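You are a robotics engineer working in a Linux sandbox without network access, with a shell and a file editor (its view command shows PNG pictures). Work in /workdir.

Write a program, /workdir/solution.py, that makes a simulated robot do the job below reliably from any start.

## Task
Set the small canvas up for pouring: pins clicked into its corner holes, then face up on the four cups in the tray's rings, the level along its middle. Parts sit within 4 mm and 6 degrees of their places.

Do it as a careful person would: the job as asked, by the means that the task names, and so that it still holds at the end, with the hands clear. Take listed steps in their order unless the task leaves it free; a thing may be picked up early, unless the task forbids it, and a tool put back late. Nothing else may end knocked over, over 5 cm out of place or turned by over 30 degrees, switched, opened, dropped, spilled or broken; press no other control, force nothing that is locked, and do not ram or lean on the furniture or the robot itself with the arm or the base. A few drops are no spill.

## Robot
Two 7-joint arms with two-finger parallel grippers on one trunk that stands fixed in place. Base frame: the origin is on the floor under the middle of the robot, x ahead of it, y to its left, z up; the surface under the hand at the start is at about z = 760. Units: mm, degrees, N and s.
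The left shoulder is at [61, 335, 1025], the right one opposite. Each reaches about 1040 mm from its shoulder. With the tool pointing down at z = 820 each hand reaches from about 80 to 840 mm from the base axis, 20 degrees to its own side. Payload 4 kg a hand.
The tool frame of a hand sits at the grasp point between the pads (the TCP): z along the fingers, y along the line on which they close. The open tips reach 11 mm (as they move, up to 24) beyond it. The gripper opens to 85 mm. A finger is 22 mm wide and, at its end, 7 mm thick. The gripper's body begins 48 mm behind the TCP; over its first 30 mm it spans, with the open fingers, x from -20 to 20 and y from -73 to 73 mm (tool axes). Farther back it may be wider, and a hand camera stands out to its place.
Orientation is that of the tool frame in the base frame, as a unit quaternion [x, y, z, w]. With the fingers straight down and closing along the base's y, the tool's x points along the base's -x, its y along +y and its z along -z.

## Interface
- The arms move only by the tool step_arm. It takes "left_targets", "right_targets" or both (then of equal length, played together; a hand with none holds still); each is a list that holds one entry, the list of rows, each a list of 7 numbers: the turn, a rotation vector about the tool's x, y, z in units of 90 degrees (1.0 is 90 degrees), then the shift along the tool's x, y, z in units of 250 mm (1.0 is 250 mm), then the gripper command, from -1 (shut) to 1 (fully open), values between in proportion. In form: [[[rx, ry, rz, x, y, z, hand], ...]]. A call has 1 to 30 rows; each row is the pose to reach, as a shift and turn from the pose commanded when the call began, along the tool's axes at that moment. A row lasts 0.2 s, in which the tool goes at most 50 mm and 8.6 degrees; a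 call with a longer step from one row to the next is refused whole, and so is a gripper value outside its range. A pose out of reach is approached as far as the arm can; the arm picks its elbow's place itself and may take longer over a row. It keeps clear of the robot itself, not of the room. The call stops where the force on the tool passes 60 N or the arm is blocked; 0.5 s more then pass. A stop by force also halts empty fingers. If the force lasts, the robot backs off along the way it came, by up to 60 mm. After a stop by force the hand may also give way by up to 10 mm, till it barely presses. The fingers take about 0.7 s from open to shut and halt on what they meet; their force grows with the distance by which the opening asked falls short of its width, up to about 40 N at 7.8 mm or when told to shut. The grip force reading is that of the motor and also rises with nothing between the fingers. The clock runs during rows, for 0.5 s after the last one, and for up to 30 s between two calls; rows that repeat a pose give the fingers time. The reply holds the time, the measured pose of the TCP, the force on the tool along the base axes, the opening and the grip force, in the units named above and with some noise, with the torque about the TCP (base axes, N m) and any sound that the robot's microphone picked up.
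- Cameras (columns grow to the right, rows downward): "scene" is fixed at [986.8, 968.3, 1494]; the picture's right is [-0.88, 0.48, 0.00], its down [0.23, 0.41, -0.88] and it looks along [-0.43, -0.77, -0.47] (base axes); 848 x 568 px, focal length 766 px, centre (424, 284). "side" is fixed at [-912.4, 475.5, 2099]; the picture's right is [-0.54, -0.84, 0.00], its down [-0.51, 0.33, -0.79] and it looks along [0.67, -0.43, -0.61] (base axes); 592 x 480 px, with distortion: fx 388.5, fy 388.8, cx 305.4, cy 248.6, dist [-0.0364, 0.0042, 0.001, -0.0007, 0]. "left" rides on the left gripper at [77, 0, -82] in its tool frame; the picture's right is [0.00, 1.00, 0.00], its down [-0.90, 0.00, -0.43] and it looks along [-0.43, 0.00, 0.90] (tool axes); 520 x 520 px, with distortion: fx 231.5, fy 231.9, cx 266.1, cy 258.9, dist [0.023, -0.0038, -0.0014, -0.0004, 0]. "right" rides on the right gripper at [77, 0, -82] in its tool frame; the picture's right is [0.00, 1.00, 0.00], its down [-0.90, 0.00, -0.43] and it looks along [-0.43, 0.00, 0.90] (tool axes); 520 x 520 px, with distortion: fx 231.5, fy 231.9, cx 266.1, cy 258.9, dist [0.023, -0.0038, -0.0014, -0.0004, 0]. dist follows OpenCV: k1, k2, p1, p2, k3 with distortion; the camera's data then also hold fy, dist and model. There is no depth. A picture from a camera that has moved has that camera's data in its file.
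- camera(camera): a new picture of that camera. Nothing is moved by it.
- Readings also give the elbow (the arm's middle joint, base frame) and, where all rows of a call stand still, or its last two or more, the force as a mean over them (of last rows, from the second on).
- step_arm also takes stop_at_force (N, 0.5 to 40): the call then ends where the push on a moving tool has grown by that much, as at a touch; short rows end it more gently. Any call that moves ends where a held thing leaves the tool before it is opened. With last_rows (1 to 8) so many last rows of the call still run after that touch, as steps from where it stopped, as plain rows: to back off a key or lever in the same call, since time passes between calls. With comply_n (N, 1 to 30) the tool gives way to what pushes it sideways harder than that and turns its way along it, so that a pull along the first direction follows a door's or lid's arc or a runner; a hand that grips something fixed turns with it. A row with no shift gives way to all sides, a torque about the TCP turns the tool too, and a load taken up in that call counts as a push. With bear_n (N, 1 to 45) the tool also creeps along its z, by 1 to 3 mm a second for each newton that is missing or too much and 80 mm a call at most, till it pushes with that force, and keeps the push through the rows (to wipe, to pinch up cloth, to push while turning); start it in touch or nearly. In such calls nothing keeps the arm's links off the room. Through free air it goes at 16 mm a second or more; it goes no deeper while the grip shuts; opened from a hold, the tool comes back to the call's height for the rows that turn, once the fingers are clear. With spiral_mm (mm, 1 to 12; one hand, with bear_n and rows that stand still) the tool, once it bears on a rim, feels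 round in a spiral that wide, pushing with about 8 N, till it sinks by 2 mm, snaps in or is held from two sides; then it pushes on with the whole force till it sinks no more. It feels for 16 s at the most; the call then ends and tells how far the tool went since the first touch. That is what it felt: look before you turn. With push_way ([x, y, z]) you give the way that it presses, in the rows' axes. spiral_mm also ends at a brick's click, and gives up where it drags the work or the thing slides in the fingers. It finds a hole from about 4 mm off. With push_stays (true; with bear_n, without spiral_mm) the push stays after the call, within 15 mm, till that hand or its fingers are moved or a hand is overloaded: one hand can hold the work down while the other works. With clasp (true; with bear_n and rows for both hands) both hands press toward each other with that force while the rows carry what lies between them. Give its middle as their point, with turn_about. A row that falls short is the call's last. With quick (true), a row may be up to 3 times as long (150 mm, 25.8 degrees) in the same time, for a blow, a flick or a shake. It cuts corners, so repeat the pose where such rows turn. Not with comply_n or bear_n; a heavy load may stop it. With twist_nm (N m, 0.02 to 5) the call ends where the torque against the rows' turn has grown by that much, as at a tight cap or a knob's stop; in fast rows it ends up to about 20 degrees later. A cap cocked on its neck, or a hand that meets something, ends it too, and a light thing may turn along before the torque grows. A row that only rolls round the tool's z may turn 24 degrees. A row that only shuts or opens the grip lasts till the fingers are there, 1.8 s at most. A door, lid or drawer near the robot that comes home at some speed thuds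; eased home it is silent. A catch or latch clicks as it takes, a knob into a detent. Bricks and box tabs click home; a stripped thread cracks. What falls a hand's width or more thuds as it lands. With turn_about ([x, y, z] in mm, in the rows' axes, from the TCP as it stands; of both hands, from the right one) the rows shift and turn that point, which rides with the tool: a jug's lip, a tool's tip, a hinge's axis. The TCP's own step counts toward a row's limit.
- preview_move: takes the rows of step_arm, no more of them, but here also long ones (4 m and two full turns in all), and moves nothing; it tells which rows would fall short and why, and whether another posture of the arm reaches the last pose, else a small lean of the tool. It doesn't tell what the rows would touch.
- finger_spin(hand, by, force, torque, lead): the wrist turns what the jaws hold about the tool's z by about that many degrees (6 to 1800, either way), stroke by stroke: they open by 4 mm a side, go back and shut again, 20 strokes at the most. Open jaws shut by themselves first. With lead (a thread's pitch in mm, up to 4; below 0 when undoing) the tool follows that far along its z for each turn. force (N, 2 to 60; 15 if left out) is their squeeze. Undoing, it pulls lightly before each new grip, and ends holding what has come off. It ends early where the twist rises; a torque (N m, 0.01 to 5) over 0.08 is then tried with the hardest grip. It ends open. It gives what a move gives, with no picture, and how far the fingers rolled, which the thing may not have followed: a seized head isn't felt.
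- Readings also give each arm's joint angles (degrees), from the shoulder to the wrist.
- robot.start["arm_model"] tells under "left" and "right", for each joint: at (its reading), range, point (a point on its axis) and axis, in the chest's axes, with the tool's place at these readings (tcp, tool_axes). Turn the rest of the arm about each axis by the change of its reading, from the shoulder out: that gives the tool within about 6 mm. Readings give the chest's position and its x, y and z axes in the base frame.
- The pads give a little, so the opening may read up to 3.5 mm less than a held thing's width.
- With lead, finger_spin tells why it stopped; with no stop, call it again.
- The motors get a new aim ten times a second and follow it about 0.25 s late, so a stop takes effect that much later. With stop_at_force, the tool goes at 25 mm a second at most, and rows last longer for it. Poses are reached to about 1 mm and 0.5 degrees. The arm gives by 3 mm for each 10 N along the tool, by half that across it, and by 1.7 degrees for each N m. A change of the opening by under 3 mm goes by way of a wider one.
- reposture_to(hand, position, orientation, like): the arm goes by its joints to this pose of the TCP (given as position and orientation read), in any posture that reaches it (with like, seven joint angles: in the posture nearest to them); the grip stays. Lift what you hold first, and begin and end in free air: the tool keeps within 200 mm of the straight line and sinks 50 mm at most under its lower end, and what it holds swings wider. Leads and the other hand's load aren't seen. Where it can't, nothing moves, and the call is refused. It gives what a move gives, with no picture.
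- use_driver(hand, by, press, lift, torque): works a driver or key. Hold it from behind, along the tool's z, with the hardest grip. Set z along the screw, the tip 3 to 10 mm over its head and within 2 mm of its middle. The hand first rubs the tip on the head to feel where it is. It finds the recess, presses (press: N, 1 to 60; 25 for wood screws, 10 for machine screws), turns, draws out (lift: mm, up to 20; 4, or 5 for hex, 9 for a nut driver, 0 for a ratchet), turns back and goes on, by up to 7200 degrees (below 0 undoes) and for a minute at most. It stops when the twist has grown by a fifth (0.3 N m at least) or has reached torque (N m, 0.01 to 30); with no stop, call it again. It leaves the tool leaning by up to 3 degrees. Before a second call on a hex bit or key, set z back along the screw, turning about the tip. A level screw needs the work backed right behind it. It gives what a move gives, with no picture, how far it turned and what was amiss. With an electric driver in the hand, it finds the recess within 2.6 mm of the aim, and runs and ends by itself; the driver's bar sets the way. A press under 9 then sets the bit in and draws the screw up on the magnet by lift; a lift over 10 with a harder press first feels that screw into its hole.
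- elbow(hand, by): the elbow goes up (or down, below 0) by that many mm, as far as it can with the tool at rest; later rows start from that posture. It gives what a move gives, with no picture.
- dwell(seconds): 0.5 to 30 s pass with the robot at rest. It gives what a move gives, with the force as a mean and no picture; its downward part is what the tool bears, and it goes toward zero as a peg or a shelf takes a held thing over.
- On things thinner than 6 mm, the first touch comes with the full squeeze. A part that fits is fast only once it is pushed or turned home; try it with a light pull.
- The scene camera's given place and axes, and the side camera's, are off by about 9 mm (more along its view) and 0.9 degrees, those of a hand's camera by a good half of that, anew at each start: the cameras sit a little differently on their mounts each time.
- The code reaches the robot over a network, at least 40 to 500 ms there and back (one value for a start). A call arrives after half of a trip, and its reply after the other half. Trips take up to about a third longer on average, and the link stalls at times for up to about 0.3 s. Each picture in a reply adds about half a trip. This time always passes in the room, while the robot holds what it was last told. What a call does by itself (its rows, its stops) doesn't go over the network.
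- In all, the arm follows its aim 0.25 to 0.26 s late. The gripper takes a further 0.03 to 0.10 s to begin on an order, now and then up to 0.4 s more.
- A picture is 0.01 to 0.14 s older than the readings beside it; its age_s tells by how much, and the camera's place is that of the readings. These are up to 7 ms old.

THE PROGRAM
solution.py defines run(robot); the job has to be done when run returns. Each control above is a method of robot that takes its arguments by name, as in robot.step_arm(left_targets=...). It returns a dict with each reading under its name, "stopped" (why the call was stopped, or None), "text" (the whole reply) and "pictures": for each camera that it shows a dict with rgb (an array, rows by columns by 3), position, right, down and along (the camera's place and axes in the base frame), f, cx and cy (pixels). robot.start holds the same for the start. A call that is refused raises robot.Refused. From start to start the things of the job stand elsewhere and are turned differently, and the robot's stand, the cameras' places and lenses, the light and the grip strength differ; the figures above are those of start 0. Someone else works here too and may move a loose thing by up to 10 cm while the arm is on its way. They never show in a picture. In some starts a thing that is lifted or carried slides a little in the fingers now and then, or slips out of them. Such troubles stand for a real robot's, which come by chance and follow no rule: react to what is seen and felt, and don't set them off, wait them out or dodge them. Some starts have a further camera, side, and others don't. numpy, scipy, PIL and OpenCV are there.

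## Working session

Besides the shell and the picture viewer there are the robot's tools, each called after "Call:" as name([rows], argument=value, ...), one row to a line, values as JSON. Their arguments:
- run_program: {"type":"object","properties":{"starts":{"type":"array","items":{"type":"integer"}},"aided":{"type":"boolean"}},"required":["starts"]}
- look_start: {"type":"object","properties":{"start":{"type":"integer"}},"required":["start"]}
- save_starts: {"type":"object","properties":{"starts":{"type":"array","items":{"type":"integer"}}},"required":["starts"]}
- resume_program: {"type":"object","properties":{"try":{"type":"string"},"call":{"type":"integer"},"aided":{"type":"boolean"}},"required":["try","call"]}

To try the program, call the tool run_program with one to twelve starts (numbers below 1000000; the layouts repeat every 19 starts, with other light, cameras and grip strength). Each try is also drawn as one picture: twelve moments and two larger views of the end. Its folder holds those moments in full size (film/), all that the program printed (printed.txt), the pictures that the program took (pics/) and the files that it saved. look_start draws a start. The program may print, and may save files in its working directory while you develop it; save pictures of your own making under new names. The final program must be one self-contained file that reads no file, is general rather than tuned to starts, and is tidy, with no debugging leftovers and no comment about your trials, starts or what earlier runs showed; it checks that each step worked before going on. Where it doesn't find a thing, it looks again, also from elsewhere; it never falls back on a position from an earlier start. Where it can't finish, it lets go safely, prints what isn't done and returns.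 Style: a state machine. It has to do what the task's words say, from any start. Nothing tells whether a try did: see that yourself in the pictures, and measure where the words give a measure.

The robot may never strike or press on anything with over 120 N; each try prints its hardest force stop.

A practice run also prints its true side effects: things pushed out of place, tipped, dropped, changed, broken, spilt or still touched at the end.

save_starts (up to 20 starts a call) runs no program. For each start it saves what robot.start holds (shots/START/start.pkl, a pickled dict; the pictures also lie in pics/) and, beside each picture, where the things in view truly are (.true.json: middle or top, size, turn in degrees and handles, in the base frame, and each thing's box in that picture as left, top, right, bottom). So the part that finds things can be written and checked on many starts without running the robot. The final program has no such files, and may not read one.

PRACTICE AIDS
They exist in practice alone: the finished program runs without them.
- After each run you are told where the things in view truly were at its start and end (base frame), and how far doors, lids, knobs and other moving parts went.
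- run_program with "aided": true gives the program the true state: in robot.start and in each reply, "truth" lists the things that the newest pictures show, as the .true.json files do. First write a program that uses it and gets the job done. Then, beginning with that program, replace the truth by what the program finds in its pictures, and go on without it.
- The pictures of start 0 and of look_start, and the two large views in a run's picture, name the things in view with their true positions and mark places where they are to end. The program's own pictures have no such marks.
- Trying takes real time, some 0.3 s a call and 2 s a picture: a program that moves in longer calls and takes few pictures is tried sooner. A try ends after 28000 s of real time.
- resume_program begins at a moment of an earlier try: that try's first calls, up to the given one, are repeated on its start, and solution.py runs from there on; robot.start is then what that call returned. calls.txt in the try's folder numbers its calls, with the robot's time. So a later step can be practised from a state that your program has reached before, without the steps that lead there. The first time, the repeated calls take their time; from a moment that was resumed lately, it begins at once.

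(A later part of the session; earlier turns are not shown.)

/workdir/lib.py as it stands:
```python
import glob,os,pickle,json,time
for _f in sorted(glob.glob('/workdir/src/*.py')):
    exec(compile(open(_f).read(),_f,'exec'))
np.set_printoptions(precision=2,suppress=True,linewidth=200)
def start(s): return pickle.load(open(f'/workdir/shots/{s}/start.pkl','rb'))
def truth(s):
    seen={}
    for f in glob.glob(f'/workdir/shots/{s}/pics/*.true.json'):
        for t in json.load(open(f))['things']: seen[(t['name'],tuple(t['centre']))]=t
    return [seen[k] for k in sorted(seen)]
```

```bash
cd /workdir && sed -n 380,730p src/k_job.py
```

```text
        arm.settle(home.raised(needle + 2.5), 0.5)
        snaps = self.rig.snaps
        try:
            if arm.lower(home.raised(-4), 7) - 4 > needle - 3.5:
                arm.step([Pose()] * 3, bear_n=9, spiral_mm=4, push_way=(arm.pose.R.T @ -UP).tolist())
            entered = arm.pose.p[2] - home.p[2] < needle - 3.5
            if entered and self.rig.snaps == snaps:
                arm.lower(home.raised(-20), 14)
        except Setback:
            self.release(arm, 30)       # a needle that is in its hole would lift the canvas along
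            raise
        require(entered, "the needle doesn't find its hole")
        scene.filled.add(corner)
        if self.rig.snaps > snaps:
            self.clicked.add(corner)
        self.release(arm, 30)
        return State.CHOOSE

    def press_pin(self):
        """Press a pin ever harder until it clicks; if it never does, it has to be seen to be home already."""
        scene, arm = self.scene, self.left
        corner = min(scene.filled - self.clicked)
        pin = pin_in_hole(self.look_at_canvas(), scene.hole(corner))
        require(pin, "the pin isn't in its hole")
        knob = pin.out([-PIN_HALF, 0, 0])
        press = first(clear_grips(arm, pin_presses(knob + 4 * UP), scene.blocks(), -2), "the pin's knob is out of reach").tool
        arm.opening, snaps = 0.0, self.rig.snaps
        arm.travel(press.raised(15), scene.blocks(), then=[press])
        arm.settle(press.raised(5), 1.0)
        for force in (18, 26, 34, 40):
            if self.rig.snaps == snaps:
                arm.lower(press.raised(-30), force)
        arm.rise(45)
        if self.rig.snaps == snaps:
            pin = pin_in_hole(self.look_at_canvas(), scene.hole(corner))
            require(pin and pin.p[2] - PIN_HALF - scene.hole(corner)[2] < 1.5, "the pin doesn't click home")
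        self.clicked.add(corner)
        return State.CHOOSE

    # ------------------------------------------------------------ cups

    def refit_tray(self, views):
        tray, share = refit(tray_shape, self.scene.tray, views, [3, 3, 0, 0, 0, 1.5], 0.5)
        require(share > 0.3 and tray.gap(self.scene.tray)[0] < 6, "the tray is no longer where it was seen")
        self.scene.tray = tray

    def free_ring(self):
        """The farthest ring that lacks its cup and isn't covered by another."""
        scene = self.scene
        free = [corner for corner in range(4)
                if all(np.linalg.norm((cup.p - scene.ring(corner))[:2]) > 2 * CUP_RIM + 8 for cup in scene.cups)]
        return max(free, key=lambda corner: np.linalg.norm(scene.ring(corner) - self.right.kin.shoulder), default=None)

    def search_cups(self, views):
        """The cups that aren't in a hand; if some are missing, the tray is looked at closely as well."""
        scene, count = self.scene, 4 - bool(self.holder("cup"))
        cups = find_cups(views, scene.is_work_area, count)
        if len(cups) + len(scene.hidden_rings()) < count:
            cups = find_cups(views + self.look_at_tray(300, 3), scene.is_work_area, count)
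        return cups

    def pick_cup(self):
        scene = self.scene
        require(len(scene.cups) == 4, "a cup isn't in sight")
        seen = min(scene.loose_cups(), key=lambda cup: min(np.linalg.norm(cup.p - scene.ring(i)) for i in range(4)))
        arms = self.free_arms()
        self.park(self.other(arms[0]))
        cup, share = fit_cup(seen, arms[0].inspect(seen.p, 205, scene.blocks()))
        require(share > 0.55, "the cup is no longer where it was seen")
        scene.cups.remove(seen)
        corner, blocks = self.free_ring(), scene.blocks()
        scene.cups.append(cup)
        if cup not in scene.loose_cups():
            return State.CHOOSE

        def can_finish(arm, hold):
            require(corner is not None, "no ring is free")
            place = Pose(scene.ring(corner) + CUP_HALF * UP)
            return next(clear_grips(arm, placings(hold, place, 64, range(0, 360, 30)), blocks), None)

        def still_there(view):
            seen, share = fit(shape_of_cup(cup), cup, [view], [1, 1, 1, 0.3, 0.3, 0], (4, 2))
            return share > 0.35 and seen.gap(cup)[0] < 3

        grips = list(cup_grips(cup) if upright(cup) else tipped_cup_grips(cup))
        arm, grip = first(((arm, grip) for arm in arms for grip in clear_grips(arm, grips, blocks, 2)
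                           if not upright(cup) or can_finish(arm, grip.hold)), "the cup can't be taken")
        self.park(self.other(arm))
        self.take(arm, grip, "cup", still_there)
        scene.cups.remove(cup)
        arm.rise(25)
        held_from_above = arm.hold.R[2, 2] < -0.82
        return State.PLACE_CUP if held_from_above else State.STAND_CUP

    def stand_cup(self):
        """Stand the held cup on a free place, or else lay it there with its rim away from the robot."""
        scene, arm = self.scene, self.holder("cup")
        blocks, places = scene.blocks(), scene.free_places(arm.pose.p, 70, 40)[:40]
        lying = rot_z(180) @ CUP_ON_SIDE @ rot_z(-azimuth(arm.hold.R[2]))
        ways = ((np.eye(3), range(0, 360, 20)), (lying, (0, 30, -30)))
        tool = first((grip.tool for axes, yaws in ways for place in places for grip in
                      clear_grips(arm, placings(arm.hold, Pose(place + CUP_HALF * UP, axes), 72, yaws), blocks, 3)),
                     "there is no free place for the cup")
        arm.travel(tool.raised(22), blocks, then=[tool])
        arm.lower(tool.raised(-4), 1.5)
        scene.cups.append(tool @ arm.hold)
        self.release(arm, 72, 60)
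        return State.PICK_CUP

    def place_cup(self):
        scene, arm, corner = self.scene, self.holder("cup"), self.free_ring()
        require(len(scene.cups) == 3, "a cup isn't in sight")
        if corner is None:
            return State.STAND_CUP
        home = self.placing(arm, Pose(scene.ring(corner) + CUP_HALF * UP), 64)
        arm.travel(home.raised(30), scene.blocks(), then=[home], rest=2)
        view = arm.look()
        self.refit_tray([view])
        require(self.look_at_load(arm, [view], cup_shape, [2, 2, 3, 3, 3, 0], 0.3), "the cup isn't where the fingers took it")
        cup = arm.pose @ arm.hold
        place = Pose(scene.ring(corner) + CUP_HALF * UP, align(cup.R[:, 2], UP) @ cup.R)
        self.set_down(arm, place, 3, 1.8)
        self.release(arm, 64, 50)
        cup, share = fit_cup(place, arm.inspect(place.p, 205, scene.blocks() + [Block(place.p, 0, [0, 0], 830, 30)]))
        require(share > 0.55, "the cup doesn't stand where it was put")
        scene.cups.append(cup)
        require(scene.cup_in(corner), "the cup isn't down in its ring")
        return State.CHOOSE

    # ------------------------------------------------------------ the canvas

    def laying(self, arm, hold, before=()):
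        """The tool pose that lays a canvas on the cups that is held by an edge; None if the arm can't come there."""
        blocks = self.scene.blocks(self.scene.canvas)
        for yaw in (0, 180):
            tool = self.scene.canvas_place() @ Pose(R=rot_z(yaw)) @ hold.inv()
            from_own_side = tool.R[:, 2] @ [0.5, -arm.sign, 0] > 0
            room = clearance(blocks, np.array([tool.back(by).out(hand_points(36)) for by in (0, 25, 50)]))
            if from_own_side and room >= 5 and arm.kin.plan([*before, tool, tool.back(50)])[0] > 0:
                return tool
        return None

    def hand_over_plan(self, hold):
        """Where the left hand offers the canvas, how the right one takes it, and which way round that one turns it."""
        scene, left, right = self.scene, self.left, self.right
        blocks = scene.blocks(scene.canvas)
        for (x, y), yaw, height in product(((20, 250), (-30, 220), (60, 220), (0, 150)), (90, -90), (915, 945)):
            station = Pose([*scene.bench.out([x, y, 0])[:2], height], rot_z(yaw))
            offer = station @ hold.inv()
            if not next(clear_grips(left, [Grip(offer, 50, hold)], blocks, 10), None):
                continue
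            for swing, up, way in product((0, 15, -15, 30, -30), (1, -1), (1, -1)):
                grip = edge_grip(station, 90 + yaw, swing, up)
                poses, skin = rolling(grip.tool, way), np.vstack([hand_points(18), grip.hold.out(LOADS["canvas"])])
                if (clearance(blocks, np.array([pose.out(skin) for pose in poses])) > 15 and hands_apart(offer, grip.tool) >= 25
                        and self.laying(right, grip.hold, [grip.tool.back(60), *poses])):
                    return offer, grip, way
        return None

    def lift_canvas(self):
        scene, arm = self.scene, self.left
        self.park(self.other(arm))
        self.check_cups(arm.inspect(scene.tray.p, 290, scene.blocks()))
        self.look_at_canvas()
        canvas = scene.canvas
        grip = first((grip for grip in clear_grips(arm, bar_grips(canvas), scene.blocks()) if self.hand_over_plan(grip.hold)),
                     "the canvas can't be taken")
        self.take(arm, grip, "canvas",
                  lambda view: fit(canvas_back_shape, canvas, [view], [0.5, 0.5, 0, 0, 0, 0.2], [3])[1] > 0.4)
        scene.canvas = None
        arm.move(arm.pose.raised(12), Arm.SLOW)
        return State.PASS_CANVAS

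    def pass_canvas(self):
        """The right hand takes the canvas from the left one and turns it face up."""
        scene, left, right = self.scene, self.left, self.right
        plan = self.hand_over_plan(left.hold)
        require(plan, "the canvas can't be handed over")
        offer, grip, way = plan
        blocks = scene.blocks()
        left.travel(offer, blocks, rest=2)
        right.opening = 56
        right.travel(grip.tool.back(70), blocks, then=rolling(grip.tool, way), rest=2)
        require(self.look_at_load(left, [left.look()], canvas_back_shape, [3, 3, 2, 3, 3, 2], 0.35),
                "the canvas isn't where the fingers took it")
        canvas = left.pose @ left.hold
        self.reach_round_edge(right, canvas @ grip.hold.inv())
        self.shut(right, "canvas", grip, canvas)
        self.release(left, 50, 70)
        left.travel(left.home, blocks + [right.room_taken()])
        right.follow(rolling(right.pose, way), Arm.CARRY)
        return State.CHOOSE

    def reach_round_edge(self, arm, tool):
        arm.move(tool.back(35), Arm.CARRY)
        require(not arm.move(tool, Arm.SLOW, stop_at_force=4), f"the {arm.side} fingers don't get round the canvas")
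        arm.settle(tool, 1.2)

    def lay_canvas(self):
        """One hand lays the canvas on the cups while the other one watches."""
        scene, arm = self.scene, self.holder("canvas")
        watcher, scene.hovering = self.other(arm), []
        home = self.laying(arm, arm.hold)
        require(home, "the tray is out of reach")
        place = home @ arm.hold
        self.park(watcher)
        arm.travel(home.raised(26), scene.blocks(), then=[home], margin=10)
        for _ in range(3):
            before, views = arm.hold, watcher.inspect(place.p, 260, scene.blocks() + [arm.room_taken()])
            require(self.look_at_load(arm, views, canvas_face_shape, [4, 4, 2, 2, 2, 3], 0.5),
                    "the canvas isn't where the fingers took it")
            if max(before.gap(arm.hold)) < 1.5:
                break
            arm.move((place @ arm.hold.inv()).raised(14), Arm.SLOW)
        require(self.set_down(arm, place, 1.5, 1.4) < 6, "something is in the way of the canvas")
        scene.canvas = arm.pose @ arm.hold
        self.release(arm, 36, 90)
        return State.CHECK

    def check_cups(self, views):
        """Make sure that the cups still stand in their rings."""
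        scene = self.scene
        if not scene.hidden_rings():
            self.refit_tray(views)
            for cup in scene.cups:
                seen, share = fit(cup_shape, cup, views, [1, 1, 0.3, 1, 1, 0], (3, 2))
                require(share > 0.35 and seen.gap(cup)[0] < 4, "a cup has left its ring")

    def check(self):
        """Measure how canvas and level sit."""
        scene, arm = self.scene, self.left
        self.park(self.other(arm))
        views = arm.inspect(scene.canvas_place().p, 260, scene.blocks(), 3)
        canvas, share = refit(canvas_face_shape, scene.canvas, views, [4, 4, 2, 2, 2, 3])
        require(share > 0.5, "the canvas isn't where it was put")
        scene.canvas = canvas
        if sits(scene.level, scene.level_place(), 30, 30):
            scene.level = self.search_level(views, centre=canvas.p[:2], half=(130, 130))
            require(scene.level, "the level isn't where it was put")
        return State.CHOOSE

    def regrip_canvas(self):
        """Take the canvas again that lies face up, but not in its place."""
        scene = self.scene
        self.park(self.right)
        canvas, share = refit(canvas_face_shape, scene.canvas, self.left.inspect(scene.canvas.p, 270, scene.blocks(), 3),
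                              [4, 4, 3, 3, 3, 3])
        require(share > 0.5, "the canvas is no longer where it was seen")
        scene.canvas, flat = canvas, Pose(canvas.p, align(canvas.R[:, 2], -UP) @ canvas.R)
        blocks, lift = scene.blocks(canvas), max(20, scene.canvas_place().p[2] + 15 - canvas.p[2])

        def can_finish(arm, grip):
            lifted = flat.raised(lift) @ grip.hold.inv()
            way = [grip.tool.back(70), grip.tool.back(35), grip.tool, grip.tool.toward(lifted, 0.5), lifted]
            return hand_room(blocks, way, [grip.opening] * 3 + [22] * 2).min() > -2 and self.laying(arm, grip.hold, way)

        options = ((arm, grip) for least in (3, 0) for arm in (self.right, self.left)
                   for grip in clear_grips(arm, edge_grips(canvas), blocks, least) if can_finish(arm, grip))
        arm, grip = first(options, "the canvas's edge is out of reach")
        self.park(self.other(arm))
        arm.opening = grip.opening
        arm.travel(grip.tool.back(70), scene.blocks(), then=[grip.tool], margin=10)
        self.reach_round_edge(arm, grip.tool)
        arm.set_fingers(0)
        arm.move(flat.raised(lift) @ grip.hold.inv(), Arm.SLOW)
        self.shut(arm, "canvas", grip, arm.pose @ grip.hold)
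        cups_are_sure, scene.canvas = scene.canvas_rests_on_cups(), None
        return State.LAY_CANVAS if cups_are_sure else State.SURVEY

    # ------------------------------------------------------------ the level

    def search_level(self, views, **area):
        """The level on the face-up canvas, or else on table, board or tray."""
        canvas, may_lie = self.scene.canvas, self.scene.is_work_area
        finds = [find_level(views, may_lie, self.scene.support, **area)]
        if canvas and not face_down(canvas):
            finds.append(find_level(views, may_lie, lambda _: canvas.p[2] + CANVAS[2], canvas.p[:2], half=(130, 130)))
        level, merit = best_of(finds)
        return level if merit > 0.65 else None

    def level_standings(self, arm, hold):
        """Ways to stand the level on the canvas with the fingers just beyond its edge."""
        scene = self.scene
        grips = []
        for x, y, yaw in product((-1, 1), (-1, 1), (0, 90, 180, 270)):
            held_end = rot_z(yaw)[:, 0] * np.sign(hold.inv().p[0])
            place = np.array([x, y, 0]) * (CANVAS - 30) * np.abs(np.cross(UP, held_end)) + held_end * (CANVAS - 39)
            grips.append(Grip(scene.level_place() @ Pose(place, rot_z(yaw)) @ hold.inv(), 46, hold))
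        return clear_grips(arm, grips, scene.blocks(scene.level), 1)

    def pick_level(self):
        scene = self.scene
        require(scene.level, "the level isn't in sight")
        arms = sorted(self.arms, key=lambda arm: np.linalg.norm(scene.level.p - arm.kin.shoulder) + 100 * arm.sign)
        self.park(self.other(arms[0]))
        views = arms[0].inspect(scene.level.p, 215, scene.blocks())
        level = self.search_level(views, centre=scene.level.p[:2], half=(120, 120))
        require(level, "the level is no longer where it was seen")
        scene.level = level
        blocks = scene.blocks(level)

        def can_finish(arm, hold):
            onward = (clear_grips(arm, placings(hold, scene.level_place(), 40, (0, 180)), blocks) if upright(level)
                      else self.level_standings(arm, hold))
            return next(onward, None)

        grips = list(level_grips(level, (0, 12, -12) if upright(level) else (58, -58)))
        arm, grip = first(((arm, grip) for arm in arms for grip in clear_grips(arm, grips, blocks) if can_finish(arm, grip.hold)),
                          "the level can't be taken")
        self.park(self.other(arm))
        self.take(arm, grip, "level",
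                  lambda view: fit(level_shape, level, [view], [0.5, 0.5, 0, 0, 0, 0.2], [3])[1] > 0.3)
        scene.level = None
        arm.rise(25)
        return State.LAY_LEVEL if upright(level) else State.STAND_LEVEL

    def leave_level(self):
        """After a setback the level is put down, to be taken afresh."""
        self.scene.level = self.put_down(self.holder("level"))
        return State.CHOOSE

    def stand_level(self):
        scene, arm = self.scene, self.holder("level")
        home = first(self.level_standings(arm, arm.hold), "the level can't be stood up").tool
        arm.travel(home.raised(20), scene.blocks(), then=[home, home.back(50)], margin=12, rest=2)
        place = home @ arm.hold
        self.look_at_load(arm, [arm.look()], level_shape, [3, 2, 0.3, 0.3, 0.3, 3], 0.4)
        self.set_down(arm, place, 1, 3.0)
        scene.level = arm.pose @ arm.hold
        self.release(arm, 46, 70)
        return State.PICK_LEVEL

    def lay_level(self):
        scene, arm = self.scene, self.holder("level")
        home = self.placing(arm, scene.level_place(), 40, (0, 180))
        arm.travel(home.raised(25), scene.blocks(), then=[home], rest=2)
        view, place = arm.look(), home @ arm.hold
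        self.look_at_load(arm, [view], level_shape, [3, 0.3, 2, 0.3, 3, 0.3], 0.4)
        self.set_down(arm, place, 1.5, 1.1)
        scene.level = arm.pose @ arm.hold
        self.release(arm, 40, 50)
        return State.CHECK


def run(robot):
    job = Job(robot)
    while job.state is not State.DONE:
        job.advance()
```

```bash
cd /workdir && cat src/g_pin.py src/j_grips.py
```

```text
# ---------------------------------------------------------------- pins

# A pin's head is three convex pieces, each given as (place along the axis, radius) in mm.
# A pin's x runs from the knob to the needle, and its frame sits in the middle of the head.
PIN_PIECES = [np.array(piece) for piece in (
    [(-13.1, 7.5), (-11.9, 8.2), (-9.7, 8.2), (-5.8, 5.7)],
    [(-6.8, 5.7), (8.8, 5.9)],
    [(7.9, 5.9), (11.2, 8.7), (12.8, 8.8)])]
PIN_HALF, PIN_TIP, PIN_RADIUS = 13.0, 25.0, 8.65
FAN = heading(np.arange(0, 360, 10.0))[:, :2]


def miss_round(origins, rays, centre, axis, pieces):
    """By how many mm each line of sight passes a solid of revolution (below 0: it goes through)."""
    offset = origins - centre
    cos = rays @ axis
    along = unit(axis - cos[:, None] * rays)
    u, v = (offset * along).sum(1), (offset * np.cross(rays, along)).sum(1)
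    sin = np.sqrt(np.maximum(1 - cos ** 2, 0))[:, None]
    reach = u[:, None] * FAN[:, 0] + v[:, None] * FAN[:, 1]
    lengthwise, crosswise = sin * FAN[:, 0], np.hypot(cos[:, None] * FAN[:, 0], FAN[:, 1])
    return np.min([(reach - np.max([s * lengthwise + r * crosswise for s, r in piece], 0)).max(1)
                   for piece in pieces], 0)


def pin_pose(centre, axis):
    """A pin's frame, with its y level."""
    axis = unit(axis)
    return Pose(centre, rot_z(azimuth(axis)) @ rot_y(-np.degrees(np.arcsin(axis[2]))))


class PinOutlines:
    """The outlines of red things round a place, gathered from several pictures."""

    def __init__(self, views, centre, radius=24.0):
        self.views, parts = [], [np.zeros((0, 7))]
        for view in views:
            eye = view.eye
            pixel_size = np.linalg.norm(centre - eye.p) / view.focal[0]
            rays = view.rays(view.red_outline)
            rays = rays[np.linalg.norm(np.cross(rays, centre - eye.p), axis=1) < radius]
            if len(rays) > 12:
                self.views.append(view)
                parts.append(np.c_[0 * rays + eye.p, rays, np.full(len(rays), pixel_size)])
        self.origins, self.rays, self.pixel_sizes = np.split(np.vstack(parts), [3, 6], 1)

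    def misses(self, pose):
        return miss_round(self.origins, self.rays, pose.p, pose.R[:, 0], PIN_PIECES) / self.pixel_sizes[:, 0]

    def fit(self, guess, slack, scales=(2.0, 0.5)):
        """The best pose near the guess, and how much of a pin's outline and colour is there (0 to about 1)."""
        if not self.views:
            return guess, 0.0
        spread, x = np.array(slack, float), np.zeros(6)
        for scale in scales:
            x = robust_solve(lambda x: self.misses(guess.nudged(x * spread)), x, scale, 6)
        pose = guess.nudged(x * spread)
        body = pose.out(grid([-10, -5, 0, 5, 10], [0], [0]))
        red = np.median([sample(view.colour("red"), view.project(body)).mean() for view in self.views])
        matched = np.exp(-(self.misses(pose) / 0.6) ** 2) @ self.pixel_sizes[:, 0]
        whole = sum(52 + 30 * np.linalg.norm(np.cross(unit(pose.p - view.eye.p), pose.R[:, 0])) for view in self.views)
        return pose, float(matched / whole * min(1.0, red / 0.8))


def held_pin_shape(eye):
    """A pin between the fingers. Seen from behind, its knob is red and its flange lies in shadow;
    seen from the side, only its two ends are lit."""
    def rim(place, radius):
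        return circle(place * UP, radius, 40) @ rot_y(90).T

    if eye[0] > -0.7 * np.linalg.norm(eye):
        ends = [rim(-12.9, 7.8), rim(12.6, 8.8)]
        return [("red", np.hstack([end[:, (end[0] @ (eye * [0, 1, 1]) * (end[0, :, 0] - eye[0]) * end[0, :, 0] > 0)]
                                   for end in ends]))]
    flange = rim(12.0, 8.8)
    at_knob = flange[0] + (eye - flange[0]) * 22.5 / (12.0 - eye[0])
    return [("red", rim(-11.3, 8.2)), ("dark", flange[:, np.hypot(*at_knob[:, 1:].T) > 9.0])]


def needle_evidence(pose, view):
    """How much a thin line stands out where the needle would be."""
    across = unit(np.cross(pose.R[:, 0], pose.p - view.eye.p))
    needle = pose.out(grid(np.arange(16.0, 23.5), [0], [0]))
    values = sample(view.planes[1], view.project(needle[:, None] + np.arange(-3.5, 3.6, 0.5)[:, None] * across))
    left, middle, right = values[:, :-8], values[:, 4:-4], values[:, 8:]
    ridge = np.abs(middle - (left + right) / 2) - np.abs(left - right) / 2
    return float(np.maximum(ridge.max(1), 0).mean())


def fit_pin(views, centre):
    """The pose of a loose pin round a place, however it lies, and its merit."""
    outlines = PinOutlines(views, centre)
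    axes = [*heading(np.arange(0, 180, 45.0)), UP]
    rough, _ = best_of(outlines.fit(pin_pose(centre, axis), [6, 6, 6, 0, 20, 30], [2.0]) for axis in axes)
    fits = [outlines.fit(pin_pose(rough.p, way * rough.R[:, 0]), [3, 3, 3, 0, 10, 10], (1.0, 0.5)) for way in (1, -1)]
    pose, merit = max(fits, key=lambda pair: pair[1] + 0.004 * sum(
        needle_evidence(pair[0], view) / len(outlines.views) for view in outlines.views))
    for support in (TABLE_Z, BOARD_Z, FLOOR_Z):
        if abs(pose.p[2] - PIN_RADIUS - support) < 2 and abs(pose.R[2, 0]) < 0.08:
            flat = pin_pose([*pose.p[:2], support + PIN_RADIUS], heading(pose.yaw) + 0.015 * UP)
            pose = outlines.fit(flat, [2, 2, 0, 0, 0, 5], [0.5])[0]
    return pin_pose(pose.p, pose.R[:, 0]), merit


def find_pins(views, may_lie, **area):
    """The pins that lie low over the table, at the places that `may_lie` allows."""
    chart = Chart(views, BOARD_Z + 7, **area)
    red, pins = chart.colour("red") * may_lie(chart.places), []
    for _ in range(9):
        spots = chart.peaks(cv2.GaussianBlur(red, (0, 0), 2.0), 0.4)
        if len(spots) == 0:
            break
        pin, merit = fit_pin(views, spots[0])
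        red[np.linalg.norm(chart.places - spots[0], axis=-1) < 12] = 0
        if merit > 0.4 and pin.p[2] < BOARD_Z + 45 and all(pin.gap(other)[0] > 12 for other in pins):
            pins.append(pin)
            red[pin_block(pin).distance(chart.places) < 4] = 0
    return pins


def pin_in_hole(views, hole):
    """The pose of the pin that stands in that hole, however deep; None if there is none."""
    start = pin_pose(hole + (PIN_HALF + 2) * UP, -UP)
    pin, merit = PinOutlines(views, start.p).fit(start, [5, 1.5, 1.5, 0, 6, 6], (2.0, 1.0, 0.5))
    foot = pin.p + (hole[2] - pin.p[2]) / pin.R[2, 0] * pin.R[:, 0]
    return pin if merit > 0.35 and np.linalg.norm(foot - hole) < 4 else None


def pin_block(pin):
    axis = pin.R[:, 0]
    return Block(pin.p, pin.yaw, [8 * np.hypot(*axis[:2]), 0], pin.p[2] + PIN_RADIUS + 9 * abs(axis[2]), PIN_RADIUS + 1)
# ---------------------------------------------------------------- ways to hold things

@dataclass
class Grip:
    """A way to take a thing: the tool's pose, the opening to come with, the thing's pose in the shut hand,
    its width there, by how much less than that the fingers are told to shut, and how far off that width may be."""
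    tool: Pose
    opening: float
    hold: Pose
    merit: float = 0.0
    width: float = 0.0
    squeeze: float = OPEN
    play: float = 3.5


def reach_ease(arm, pose, lift=45.0):
    """How easily the arm comes down on a pose from above (minus infinity: not at all)."""
    return arm.kin.plan([pose.raised(lift), pose])[0]


def clear_grips(arm, grips, blocks, least=0.8, lift=45.0):
    """The grips that the arm can reach with that much room to spare, about the best first."""
    grips = sorted(grips, key=lambda grip: -grip.merit)
    for first in range(0, len(grips), 48):
        batch, rated = grips[first:first + 48], []
        rooms = np.minimum(*(hand_room(blocks, [grip.tool for grip in batch], [grip.opening - shut for grip in batch])
                             for shut in (0, 7)))
        for grip, room in zip(batch, rooms):
            ease = reach_ease(arm, grip.tool, lift) if room >= least else -np.inf
            if np.isfinite(ease):
                rated.append(replace(grip, merit=grip.merit + 0.2 * ease + 2 * min(room, 4)))
        yield from sorted(rated, key=lambda grip: -grip.merit)


def placings(hold, pose, opening, yaws=range(0, 360, 15)):
    """Ways to bring a held thing to a pose, turned about the vertical as suits the arm."""
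    return [Grip(Pose(pose.p, rot_z(yaw) @ pose.R) @ hold.inv(), opening, hold) for yaw in yaws]


def pin_grips(pin, leans, depths=(7, 4.5), sways=(0,), slides=(0,)):
    """Grips across a pin's head. With a positive lean the fingers point toward the needle and stop short of the
    flange, so that the pin can be stood in a hole. The depth is how far their lowest corner reaches past the axis."""
    rolls = sways if abs(pin.R[2, 0]) < 0.7 else range(0, 360, 20)
    approaches = ((32, 0, 0), (25, 0, -3), (25, 3, -5), (25, -3, -5), (25, 6, -25), (25, -6, -25))
    for lean, camera, roll, depth, slide in product(leans, (180, 0), rolls, depths, slides):
        R = hand_down(camera, lean if camera == 0 else -lean)
        cos, sin = heading(lean)[:2]
        tips = np.array([np.sign(lean) * (10.3 - 11 * cos) + slide, 0, 11 * abs(sin) - depth])
        tool = Pose(tips - tip_reach(2 * PIN_RADIUS) * R[:, 2], R)
        placed = pin @ Pose(R=turn([1, 0, 0], roll)) @ tool
        for opening, shift, cost in approaches if placed.R[2, 2] < -0.45 else ():
            merit = 3 * depth - 0.3 * abs(lean - leans[0]) + 4 * (camera == 180) - 10 * abs(placed.R[2, 1]) - abs(slide)
            yield Grip(placed.shifted(shift * placed.R[:, 1]), opening, tool.inv(), merit + cost, 2 * PIN_RADIUS)


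def pin_end_grips(pin):
    """Grips between knob and needle, for a pin that lies close alongside something."""
    for yaw, lean, aside, opening in product((90, -90), (0, 12, -12, 24, -24), (0, 3.5, -3.5, 6, -6), (52, 45)):
        R, length = hand_down(yaw, lean), PIN_HALF + PIN_TIP
        tips = np.array([(PIN_TIP - PIN_HALF) / 2, aside, 11 * abs(np.sin(np.radians(lean))) - 7])
        tool = Pose(tips - tip_reach(length) * R[:, 2], R)
        yield Grip(pin @ tool, opening, tool.inv(), 0.5 * opening - 20 - abs(aside) - 0.3 * abs(lean), length, 5)


def pin_presses(knob):
    """Ways to put the shut fingertips on a pin's knob."""
    for yaw, lean in product(range(0, 360, 30), (0, 12, 24, 36)):
        R = hand_down(yaw, lean)
        yield Grip(Pose(knob - R @ [-11.0 * np.sign(lean), 0, tip_reach(0)], R), 8, Pose(), -0.3 * lean)


def cup_grips(cup):
    for yaw, lean, opening in product(range(0, 360, 20), (0, 10, 20, 30), (72, 62)):
        R = hand_down(yaw, lean)
        tips = (CUP_HALF - 24 + 5 * np.sin(np.radians(lean))) * UP
        tool = Pose(tips - tip_reach(2 * CUP_TOP + 6) * R[:, 2], R)
        yield Grip(cup @ tool, opening, tool.inv(), 0.3 * opening - 0.35 * lean, 2 * CUP_TOP + 7, 12, 4.5)


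def tipped_cup_grips(cup):
    """Grips across a cup that lies on its side; the more the fingers point toward its rim, the better."""
    flat = rot_z(azimuth(-cup.R[:, 2]))
    for lean, camera, sway, opening in product((40, 50, 30, 20, 0, -20), (180, 0), (0, 20, -20), (74, 64)):
        R = turn(cup.R[:, 2], sway) @ flat @ hand_down(camera, lean if camera == 0 else -lean)
        tool = Pose(cup.out([0, 0, 5]) + (11 - tip_reach(50)) * R[:, 2], R)
        merit = 0.3 * opening - 0.5 * abs(lean - 45) + 4 * (camera == 180) - 0.3 * abs(sway)
        yield Grip(tool, opening, tool.inv() @ cup, merit, 52, 12, 4.5)


def bar_grips(canvas):
    """Grips from above across a bar of the canvas's frame."""
    for side, camera, lean, opening in product((0, 90, 180, 270), (90, -90), (0, 15, -15), (50, 42)):
        on_long_bar = side % 180 == 90
        R = hand_down(side + camera, lean)
        tips = (CANVAS[int(on_long_bar)] - BAR / 2) * heading(side) + (11 * abs(np.sin(np.radians(lean))) - 4) * UP
        tool = Pose(tips - tip_reach(BAR) * R[:, 2], R)
        yield Grip(canvas @ tool, opening, tool.inv(), 8 * on_long_bar + 0.5 * opening - 0.4 * abs(lean), BAR)


def edge_grip(canvas, side, swing, up, aside=0.0, dip=0.0):
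    """A grip that pinches an edge of the canvas between two pins. Where the canvas lies low, the fingers dip:
    the lower one reaches under the edge, and the hand has to come level before the grip is as planned."""
    out, top = heading(side), np.sign(canvas.R[2, 2]) * UP
    edge = CANVAS[int(side % 180 == 90)] * out + aside * np.cross(UP, out)
    way = -heading(side + swing)
    level = np.array([np.cross(up * top, way), up * top, way]).T
    tool = Pose(edge - 26 * out - tip_reach(2 * CANVAS[2]) * way, level)
    opening, R = 44 + max(0.0, dip - 27), turn(np.cross(top, way), dip) @ level
    dipped = Pose(edge - CANVAS[2] * top + (opening / 2 - 5) * up * R[:, 1] + R[:, 2], R)
    return Grip(canvas @ (dipped if dip else tool), opening, tool.inv(), -0.5 * abs(swing) - 0.2 * abs(aside) - 0.6 * dip,
                2 * CANVAS[2])


def edge_grips(canvas):
    """All ways to pinch the canvas by an edge."""
    slants = [(swing, 0) for swing in (0, 15, -15)] + [(0, dip) for dip in (18, 27, 36, 45)]
    return [edge_grip(canvas, side, swing, up, aside, dip) for side, (swing, dip), up, aside
            in product((0, 90, 180, 270), slants, (1, -1), (0, 15, -15, 30, -30))]


def rolling(tool, way):
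    """Half a turn about the fingers, in steps."""
    return [tool @ Pose(R=rot_z(way * angle)) for angle in range(0, 181, 20)]


def hands_apart(one, other):
    """The gap between two half-open hands in these poses."""
    return np.linalg.norm(one.out(hand_points(45))[:, None] - other.out(hand_points(45)), axis=-1).min()


def level_grips(level, places=(0, 12, -12)):
    """Grips from above across the level, however it lies."""
    height, flat = np.abs(level.R[2]) @ LEVEL, Pose(level.p, rot_z(level.yaw))
    for place, yaw, lean, gap, spare in product(places, (0, 180), (0, 10, -10, 20, -20, 30, -30), (24, 11), (3, 10)):
        R = hand_down(yaw, lean)
        tips = np.array([place, 0, spare - height + 11 * abs(np.sin(np.radians(lean)))])
        tool = flat @ Pose(tips - tip_reach(level_width(level)) * R[:, 2], R)
        merit = 0.4 * gap - spare - 0.35 * abs(lean) - 0.3 * abs(place - places[0])
        if spare < height:
            yield Grip(tool, level_width(level) + gap, tool.inv() @ level, merit, level_width(level))


def level_width(level):
    """How wide the level is between fingers that come from above."""
    return 2 * (LEVEL[1] if upright(level) else LEVEL[2])
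```

```bash
cd /workdir && cat src/b_kin.py src/h_arm.py; cat harness.py cfg.py
```

```text
# ---------------------------------------------------------------- kinematics

class Kinematics:
    """One arm as a ball shoulder, a hinged elbow and a ball wrist."""

    SWIVELS = np.arange(-30.0, 31.0, 7.5)

    def __init__(self, model, chest):
        self.chest = chest
        self.at = np.array(model["at"], float)
        self.low, self.high = np.array(model["range"], float).T
        self.points = np.array(model["point"], float)
        self.axes = unit(model["axis"])
        self.tool = Pose(model["tcp"], Rotation.from_matrix(np.array(model["tool_axes"]).T).as_matrix())
        links = self._links(np.zeros(7))
        points = np.array([link.out(p) for link, p in zip(links, self.points)])
        axes = np.array([link.R @ a for link, a in zip(links, self.axes)])
        straight = links[-1] @ self.tool
        self.signs = np.sign(axes[np.arange(7), [2, 1, 2, 1, 2, 1, 2]])
        self.shoulder = np.append(points[0, :2], points[1, 2])
        self.upper, self.fore = points[3, 2] - points[1, 2], points[5, 2] - points[3, 2]
        self.hand_length = straight.p[2] - points[5, 2]
        self.straight_axes = straight.R

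    def _links(self, q):
        frame, links = Pose(), []
        for point, axis, by in zip(self.points, self.axes, q - self.at):
            R = turn(axis, by)
            frame = frame @ Pose(point - R @ point, R)
            links.append(frame)
        return links

    def forward(self, q):
        return self.chest @ self._links(q)[-1] @ self.tool

    def postures(self, pose):
        """Joint angles that reach the pose, one set for each swivel of the elbow."""
        pose = self.chest.inv() @ pose
        span = pose.p - self.hand_length * pose.R[:, 2] - self.shoulder
        length = np.linalg.norm(span)
        if not abs(self.upper - self.fore) < length < self.upper + self.fore - 8:
            return None
        way = span / length
        rise = unit(UP - way[2] * way)
        swivel = np.radians(self.SWIVELS)[:, None]
        out = np.cos(swivel) * rise + np.sin(swivel) * np.cross(way, rise)
        along = (self.upper ** 2 - self.fore ** 2 + length ** 2) / (2 * length)
        upper = unit(along * way + np.sqrt(self.upper ** 2 - along ** 2) * out)
        fore = unit(span - self.upper * upper)
        hinge = unit(np.cross(upper, fore))
        bend = np.degrees(np.arccos(np.clip((upper * fore).sum(1), -1, 1)))
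        shoulder = self._zyz(np.stack([np.cross(hinge, upper), hinge, upper], -1))
        shoulder = np.where(np.abs(shoulder[:, 2:]) > 90, shoulder * [1, -1, 1] + [180, 0, 180], shoulder)
        forearm = np.stack([np.cross(hinge, fore), hinge, fore], -1)
        wrist = self._zyz(forearm.transpose(0, 2, 1) @ pose.R @ self.straight_axes.T)
        return wrap(np.c_[shoulder, bend, wrist] * self.signs)

    @staticmethod
    def _zyz(R):
        return np.degrees(np.c_[np.arctan2(R[:, 1, 2], R[:, 0, 2]), np.arccos(np.clip(R[:, 2, 2], -1, 1)),
                                np.arctan2(R[:, 2, 1], -R[:, 2, 0])])

    def leeway(self, q):
        """Degrees left to the nearest end of a joint."""
        return np.minimum(q - self.low, self.high - q).min(-1)

    def plan(self, poses):
        """The best posture in which to run through the poses: how easy it is, and its joint angles at each.

        The robot picks its elbow's place itself, so the ease falls if any place of it straightens the wrist.
        """
        sets = [self.postures(pose) for pose in poses]
        if any(q is None for q in sets):
            return -np.inf, None
        sets = np.array(sets)
        margins = np.minimum(self.leeway(sets), sets[..., 5] - 10).min(0)
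        smooth = np.abs(np.diff(sets, axis=0)).max((0, 2), initial=0) < 150
        ease = np.where((margins > 5) & smooth, np.minimum(margins, 30) - 0.4 * np.abs(self.SWIVELS), -np.inf)
        ease -= 2.5 * max(0.0, 20 - sets[..., 5].min())
        best = int(np.argmax(ease))
        return (ease[best], sets[:, best]) if np.isfinite(ease[best]) else (-np.inf, None)


# ---------------------------------------------------------------- the arms

LOADS = {"pin": grid([-13, 0, 13, PIN_TIP], [-6, 6], [-6, 6]),
         "cup": np.vstack([CUP_RIM * heading(np.arange(0, 360, 30.0)) + z * UP for z in (-CUP_HALF, 0, 15)]),
         "canvas": grid(np.linspace(-1, 1, 11), np.linspace(-1, 1, 9), [-1, 3.9]) * CANVAS,
         "level": grid(np.linspace(-1, 1, 11), [-1, 1], [-1, 1]) * LEVEL}


class Setback(Exception):
    """A step went wrong in a way that a fresh look may mend."""


class Rig:
    """The robot and its newest readings."""

    def __init__(self, robot):
        self.robot, self.reading, self.snaps = robot, robot.start, 0

    def call(self, control, **arguments):
        try:
            self.reading = getattr(self.robot, control)(**arguments)
        except self.robot.Refused as refusal:
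            raise Setback(f"{control} was refused: {refusal}") from None
        self.snaps += "snap" in str(self.reading.get("heard"))
        return self.reading


class Arm:
    FAST, CARRY, SLOW = (45.0, 8.0), (25.0, 7.0), (10.0, 3.0)   # mm and degrees a row

    def __init__(self, rig, side):
        self.rig, self.side = rig, side
        start = rig.robot.start
        chest = Pose(start["chest position"], Rotation.from_matrix(np.array(start["chest axes"]).T).as_matrix())
        self.kin = Kinematics(start["arm_model"][side], chest)
        self.mount = np.zeros(6)
        self.opening = OPEN
        self.held, self.hold, self.grasp_width = None, None, 0.0    # the name, pose and width of what it holds
        self.sign = 1 if side == "left" else -1
        self.home = Pose([400, 410 * self.sign, 1060], hand_down(0))

    def read(self, name):
        return self.rig.reading[f"{self.side}_{name}"]

    @property
    def pose(self):
        return Pose(self.read("position"), Rotation.from_quat(self.read("orientation")).as_matrix())

    @property
    def joints(self):
        return np.array(self.read("joint angles"), float)

    @property
    def width(self):
        return self.read("gripper_width")

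    @property
    def force(self):
        return np.array(self.rig.reading.get(f"{self.side}_mean force", self.read("ft_force")), float)

    def holds(self):
        return self.held is not None and self.width > self.opening + 2

    def skin(self):
        load = [self.hold.out(LOADS[self.held])] if self.held else []
        return np.vstack([hand_points(round(max(self.width, self.opening))), *load])

    def room_taken(self):
        """A block round the hand, the wrist and what they hold."""
        frame = Pose(self.pose.p, rot_z(azimuth(self.pose.R[:, 2])))
        own = frame.into(self.pose.out(self.skin()))
        low, high = own.min(0) - 15, own.max(0) + 15
        return Block(frame.out((low + high) / 2), frame.yaw, (high - low)[:2] / 2, frame.p[2] + high[2])

    def step(self, steps, **options):
        """Play steps given in the tool's frame. Tells whether a touch that was asked for ended them."""
        rows = [[*map(float, rotvec(s.R) / 90), *map(float, s.p / 250), self.opening / 42.5 - 1] for s in steps]
        reply = self.rig.call("step_arm", **{f"{self.side}_targets": [rows]}, **options)
        stopped = reply["stopped"]
        if stopped and "spiral_mm" not in options and "as much as was asked" not in stopped:
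            raise Setback(f"the {self.side} arm {stopped}")
        if self.held and not self.holds():
            raise Setback(f"the {self.held} has slipped out of the {self.side} hand")
        if self.held and abs(self.width - self.grasp_width) > 3:
            self.grasp_width = self.width
            raise Setback(f"the {self.held} has shifted in the {self.side} hand")
        return bool(stopped)

    def follow(self, poses, pace=FAST, rest=1, **options):
        """Go along straight lines through the poses; a pose given twice is a short halt."""
        rows, last = [], self.pose
        for pose in poses:
            count = max(1, int(np.ceil(max(np.divide(last.gap(pose), pace)) - 1e-6)))
            rows += [last.toward(pose, (i + 1) / count) for i in range(count)]
            last = pose
        rows += [last] * rest
        origin = self.pose
        for chunk in np.array_split(np.array(rows), np.ceil(len(rows) / 21)):
            if self.step([origin.inv() @ row for row in chunk], **options):
                return True
            origin = chunk[-1]
        return False

    def move(self, pose, pace=FAST, **options):
        return self.follow([pose], pace, **options)

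    def settle(self, pose, tolerance=0.7):
        """Correct the tool's place until it is as near to the pose as asked."""
        for attempt in range(6):
            distance, angle = self.pose.gap(pose)
            if distance <= tolerance + 0.1 * attempt and angle <= 0.6 + 0.1 * attempt:
                return
            self.move(pose, self.SLOW)
        if self.pose.gap(pose)[0] > tolerance + 3:
            raise Setback(f"the {self.side} hand doesn't come to its place")

    def lower(self, pose, force):
        """Feel the way to a pose. Tells by how many mm a touch kept the tool above it."""
        self.move(pose, self.SLOW, stop_at_force=force)
        return self.pose.p[2] - pose.p[2]

    def rise(self, height):
        self.move(self.pose.raised(height), self.CARRY)

    def set_fingers(self, opening):
        self.opening = float(opening)
        self.step([Pose()] * 3)

    def route(self, target, joints, blocks, margin):
        """The lowest way up, across and down that clears the blocks; the wrist turns joint by joint."""
        start, first = self.pose, self.joints
        count = int(max(start.gap(target)[0] / 44, np.abs(joints - first)[4:].sum() / 7, 1)) + 1
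        shares = np.linspace(0, 1, count + 1)
        axes = [start.R] + [self.kin.forward(first + s * (joints - first)).R for s in shares[1:-1]] + [target.R]
        skin = np.array([self.skin() @ R.T for R in axes])
        for height in np.arange(min(start.p[2], target.p[2], 1110), 1120, 15.0):
            a, b = (np.append(p[:2], max(p[2], height)) for p in (start.p, target.p))
            places = a + shares[:, None] * (b - a)
            if clearance(blocks, skin + places[:, None]) >= margin:
                break
        across = [Pose(p, R) for p, R in zip(places, axes)]
        return across[:1] * 2 * int(a[2] > start.p[2]) + across[1:] + [across[-1], target] * int(b[2] > target.p[2])

    def travel(self, target, blocks, then=(), margin=18.0, rest=1):
        """Go to a pose, in a posture from which the poses in `then` can be reached too."""
        postures = self.kin.plan([target, *then])[1]
        if postures is None:
            raise Setback(f"the {self.side} arm can't reach {np.round(target.p)}")
        for attempt in range(3):
            if attempt or abs(self.joints[0]) > 100 or self.joints[5] < 0 and self.held != "canvas":
                self.untwist(blocks)
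            self.follow(self.route(target, postures[0], blocks, margin), self.CARRY if self.held else self.FAST, rest)
            distance, angle = self.pose.gap(target)
            if distance < 8 and angle < 2 and self.kin.leeway(self.joints) > 4:
                return
        raise Setback(f"the {self.side} arm fell short of {np.round(target.p)}")

    def untwist(self, blocks):
        """Go home, joint by joint and in short hops, into the plain elbow-up posture."""
        plain = self.kin.plan([self.home])[1][0]
        self.rise(max(0.0, self.home.p[2] - self.pose.p[2]))
        for joints in np.linspace(self.joints, plain, int(np.abs(plain - self.joints).max() / 35) + 2)[1:]:
            pose = self.kin.forward(joints)
            with suppress(Setback):         # a hop that ends with the wrist straight may be refused
                self.rig.call("reposture_to", hand=self.side, position=pose.p.tolist(),
                              orientation=Rotation.from_matrix(pose.R).as_quat().tolist(), like=joints.tolist())
        if self.pose.gap(self.home)[0] > 30:
            self.follow(self.route(self.home, plain, blocks, 30), self.CARRY)

    def look(self):
        picture = self.rig.robot.camera(camera=self.side)["pictures"][self.side]
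        return View(picture, self.pose.p, self.mount, self.width)

    def inspect(self, point, distance, blocks, count=2, leans=(-25, -12, 0, 12, 25), spin=0.0):
        """Pictures of a point from different directions; `spin` rewards a different yaw as well."""
        options = []
        for yaw in range(-180, 180, 20):
            for lean in leans:
                pose = watching(point, distance, yaw, lean)
                ease, postures = self.kin.plan([pose])
                if ease > 0 and clearance(blocks, pose.out(self.skin())) > 20:
                    options.append((pose, postures[0], 0.3 * ease - 0.1 * abs(lean)))
        if len(options) < count:
            raise Setback(f"the {self.side} camera can't be brought over {np.round(point)}")

        def worth(option):
            pose, joints, ease = option
            novelty = min((min(angle_between(pose.R[:, 2], view.tool.R[:, 2]), 28)
                           + spin * min(abs(wrap(pose.yaw - view.tool.yaw)), 80) for view in views), default=0)
            return novelty + ease - 0.04 * np.abs(joints - self.joints)[4:].sum()

        views = []
        for _ in range(count):
            self.travel(max(options, key=worth)[0], blocks, rest=2)
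            views.append(self.look())
        return views


def watching(point, distance, yaw, lean=0.0):
    """The tool pose whose camera has the point at that distance, in the free part of its picture."""
    R = hand_down(yaw, lean)
    return Pose(point - R @ (CAMERA_PLACE + distance * unit([-0.1, 0, 1])), R)


"""Dev only: runs the job with logging, snapshots for resume, and optional hooks from cfg.py."""
from dev import *
import lib,traceback,copy,importlib,builtins
def fmt(P):
    if P is None: return 'None'
    if isinstance(P,Pose): return '<%.1f %.1f %.1f y%.1f e%.1f z%.1f>'%(*P.p,P.yaw,np.degrees(np.arcsin(np.clip(P.R[2,0],-1,1))),angle_between(P.R[:,2],UP))
    if isinstance(P,(list,tuple)): return '['+' '.join(fmt(x) for x in P)+']'
    if isinstance(P,(float,np.floating)): return '%.2f'%P
    return str(P)
def snapshot(job):
    rb=job.rig.robot; rd=job.rig.reading; job.rig.robot=None; job.rig.reading={k:v for k,v in rd.items() if k not in('pictures','truth')}
    b=pickle.dumps(job); job.rig.robot=rb; job.rig.reading=rd; return b
def play(robot):
    import cfg
    s=int(os.getcwd().split('start')[-1].split('_')[0]); job=None; base=0
    if robot.start.get('t',1)>0.5:
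        snaps={}
        for f in sorted(glob.glob(f'/workdir/runs/*_start{s}*/states.pkl')): 
            for n,(t,b) in pickle.load(open(f,'rb')).items():
                if n==cfg.CALL and (not cfg.TRY or cfg.TRY in f): snaps[f]=b
        job=pickle.loads(snaps[sorted(snaps)[-1]]); base=getattr(cfg,'BASE',0) or cfg.CALL
    px=Proxy(robot,base)
    if job is None: job=Job(px)
    else: job.rig.robot=px
    depth=[0]
    def spy(owner,name,label=None):
        f=getattr(owner,name)
        def g(*a,**k):
            depth[0]+=1
            try: r=f(*a,**k)
            finally: depth[0]-=1
            if not depth[0]: px.note('   >',name,getattr(a[0],'__name__','') if a else '',('from '+fmt(a[1])) if len(a)>1 and isinstance(a[1],Pose) else '',fmt(r))
            return r
        setattr(owner,name,g)
    for n in [n for n in dir(lib) if n.startswith(('find_','fit','refit'))]: spy(lib,n)
    spy(PinOutlines,'fit')
    if not hasattr(Arm,'look0'): Arm.look0=Arm.look
    def look(a):
        v=Arm.look0(a); tr=px.pics[-1].get('truth')
        for b in job.arms:
            if tr and b.held:
                P=b.pose@b.hold; c=P.out([6,0,0]) if b.held=='pin' else P.p
                ts=[t for t in tr if t['name'].endswith(b.held) and np.linalg.norm(t['centre']-c)<60]
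                if ts:
                    t=min(ts,key=lambda t:np.linalg.norm(t['centre']-c)); px.note('   T held',b.held,'err(own axes)',P.R.T@(t['centre']-c),'true yaw/tilt',t['yaw'],t['tilt'],'mine',fmt(P))
        return v
    Arm.look=look
    lib.print=lambda *a:(px.note('!!',*a),builtins.print(px.n,*a))
    states={}; t0=time.time()
    if hasattr(cfg,'before'): cfg.before(job,px,s)
    while job.state is not State.DONE:
        states[px.n]=(job.state.name,snapshot(job)); pickle.dump(states,open('states.pkl','wb'))
        px.tag=job.state.name; px.note('==',px.n,job.state.name,'real %.0f'%(time.time()-t0))
        if hasattr(cfg,'stop') and cfg.stop(job,px,s) or px.n>750 or time.time()-t0>1800: break
        try: job.advance()
        except Exception: px.note(traceback.format_exc()); builtins.print(traceback.format_exc()[-500:]); break
    if hasattr(cfg,'after'): cfg.after(job,px,s)
    px.note('== END',px.n); builtins.print('calls',px.n,'setbacks',job.setbacks,'real %.0f'%(time.time()-t0))
"""Dev only. Fault injection by the thousands of the start number:
1: cups tipped on purpose (no pins)   2: pins dropped   3: canvas (left), level dropped   4: canvas (right) dropped
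5: cups dropped on their way (no pins)   6: everything once, at random"""
from lib import *
CALL=0; TRY=''
def stop(job,px,s):
    k=s//1000
    return k in(1,5) and job.scene.tray is not None and job.scene.cups_stand() or k==2 and len(job.clicked)==4
def before(job,px,s):
    k=s//1000; rng=np.random.default_rng(s)
    if k==0 or k>9: return
    Job.MOST_SETBACKS=16 if k in(1,2,5) else 7
    if k in(1,5):
        c0=Job.choose
        def choose(self):
            st=c0(self); return State.PICK_CUP if st in(State.PICK_PIN,State.PRESS_PIN) else st
        Job.choose=choose
    if k==1:
        p0=Job.place_cup; left=[3]; n=[0]
        def place_cup(self):
            n[0]+=1
            if left[0] and n[0]%2:
                left[0]-=1; arm=self.holder('cup'); sc=self.scene
                for _ in range(200):
                    p=sc.bench.out([rng.uniform(-110,130),rng.uniform(-470,100),45]); P=Pose(p,rot_z(rng.uniform(0,360))@rot_y(65))
                    g=next(clear_grips(arm,[Grip(P@Pose(R=rot_z(a))@arm.hold.inv(),80,arm.hold) for a in range(0,360,20)],sc.blocks(),4),None)
                    if g and clearance(sc.blocks(),P.out(LOADS['cup']))>4: break
                px.note('INJECT tip at',p); arm.travel(g.tool,sc.blocks()); arm.held=None; arm.set_fingers(85); arm.rise(60); raise Setback('injected')
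            return p0(self)
        Job.place_cup=place_cup; return
    U=rng.uniform
    plan={2:[('pin','left',U(10,500)),None,('pin','left',U(10,250)),None,('pin','left',U(200,700))],
          3:[('canvas','left',20+s%10*22),('level',None,30+s%10*40)],
          4:[('canvas','right',30+s%10*65),('level',None,390-s%10*40)],
          5:[('cup',None,U(20,330)),None,('cup',None,U(20,330)),None,('cup',None,U(20,330)),None,('cup',None,U(20,330))],
          6:[('pin','left',U(10,400)),('cup',None,U(20,330)),('canvas','left',U(10,200)),('level',None,U(20,350))]}[k]
    gone={'left':0.,'right':0.}; s0=Arm.step; h0=Job.shut
    def shut(self,arm,*a):
        h0(self,arm,*a); gone[arm.side]=0.
        if plan and plan[0] is None: plan.pop(0); gone[arm.side]=-1e9
    Job.shut=shut
    def step(arm,steps,**o):
        if arm.held and plan and plan[0] and plan[0][0]==arm.held and plan[0][1] in(None,arm.side) and not o:
            last=Pose()
            for i,st in enumerate(steps):
                d,a=last.gap(st); gone[arm.side]+=d+0.6*a; last=st
                if gone[arm.side]>plan[0][2]:
                    px.note('INJECT drop',plan.pop(0),(arm.pose@st).p); steps=list(steps)+[steps[-1]]*6
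                    rows=[[*map(float,rotvec(x.R)/90),*map(float,x.p/250),(min(85,arm.width+(16 if arm.held!='canvas' else 30)) if i<=j<i+5 else arm.opening)/42.5-1] for j,x in enumerate(steps)][:30]
                    arm.rig.call('step_arm',**{f'{arm.side}_targets':[rows]}); return s0(arm,[Pose()]*3)
        return s0(arm,steps,**o)
    Arm.step=step
```

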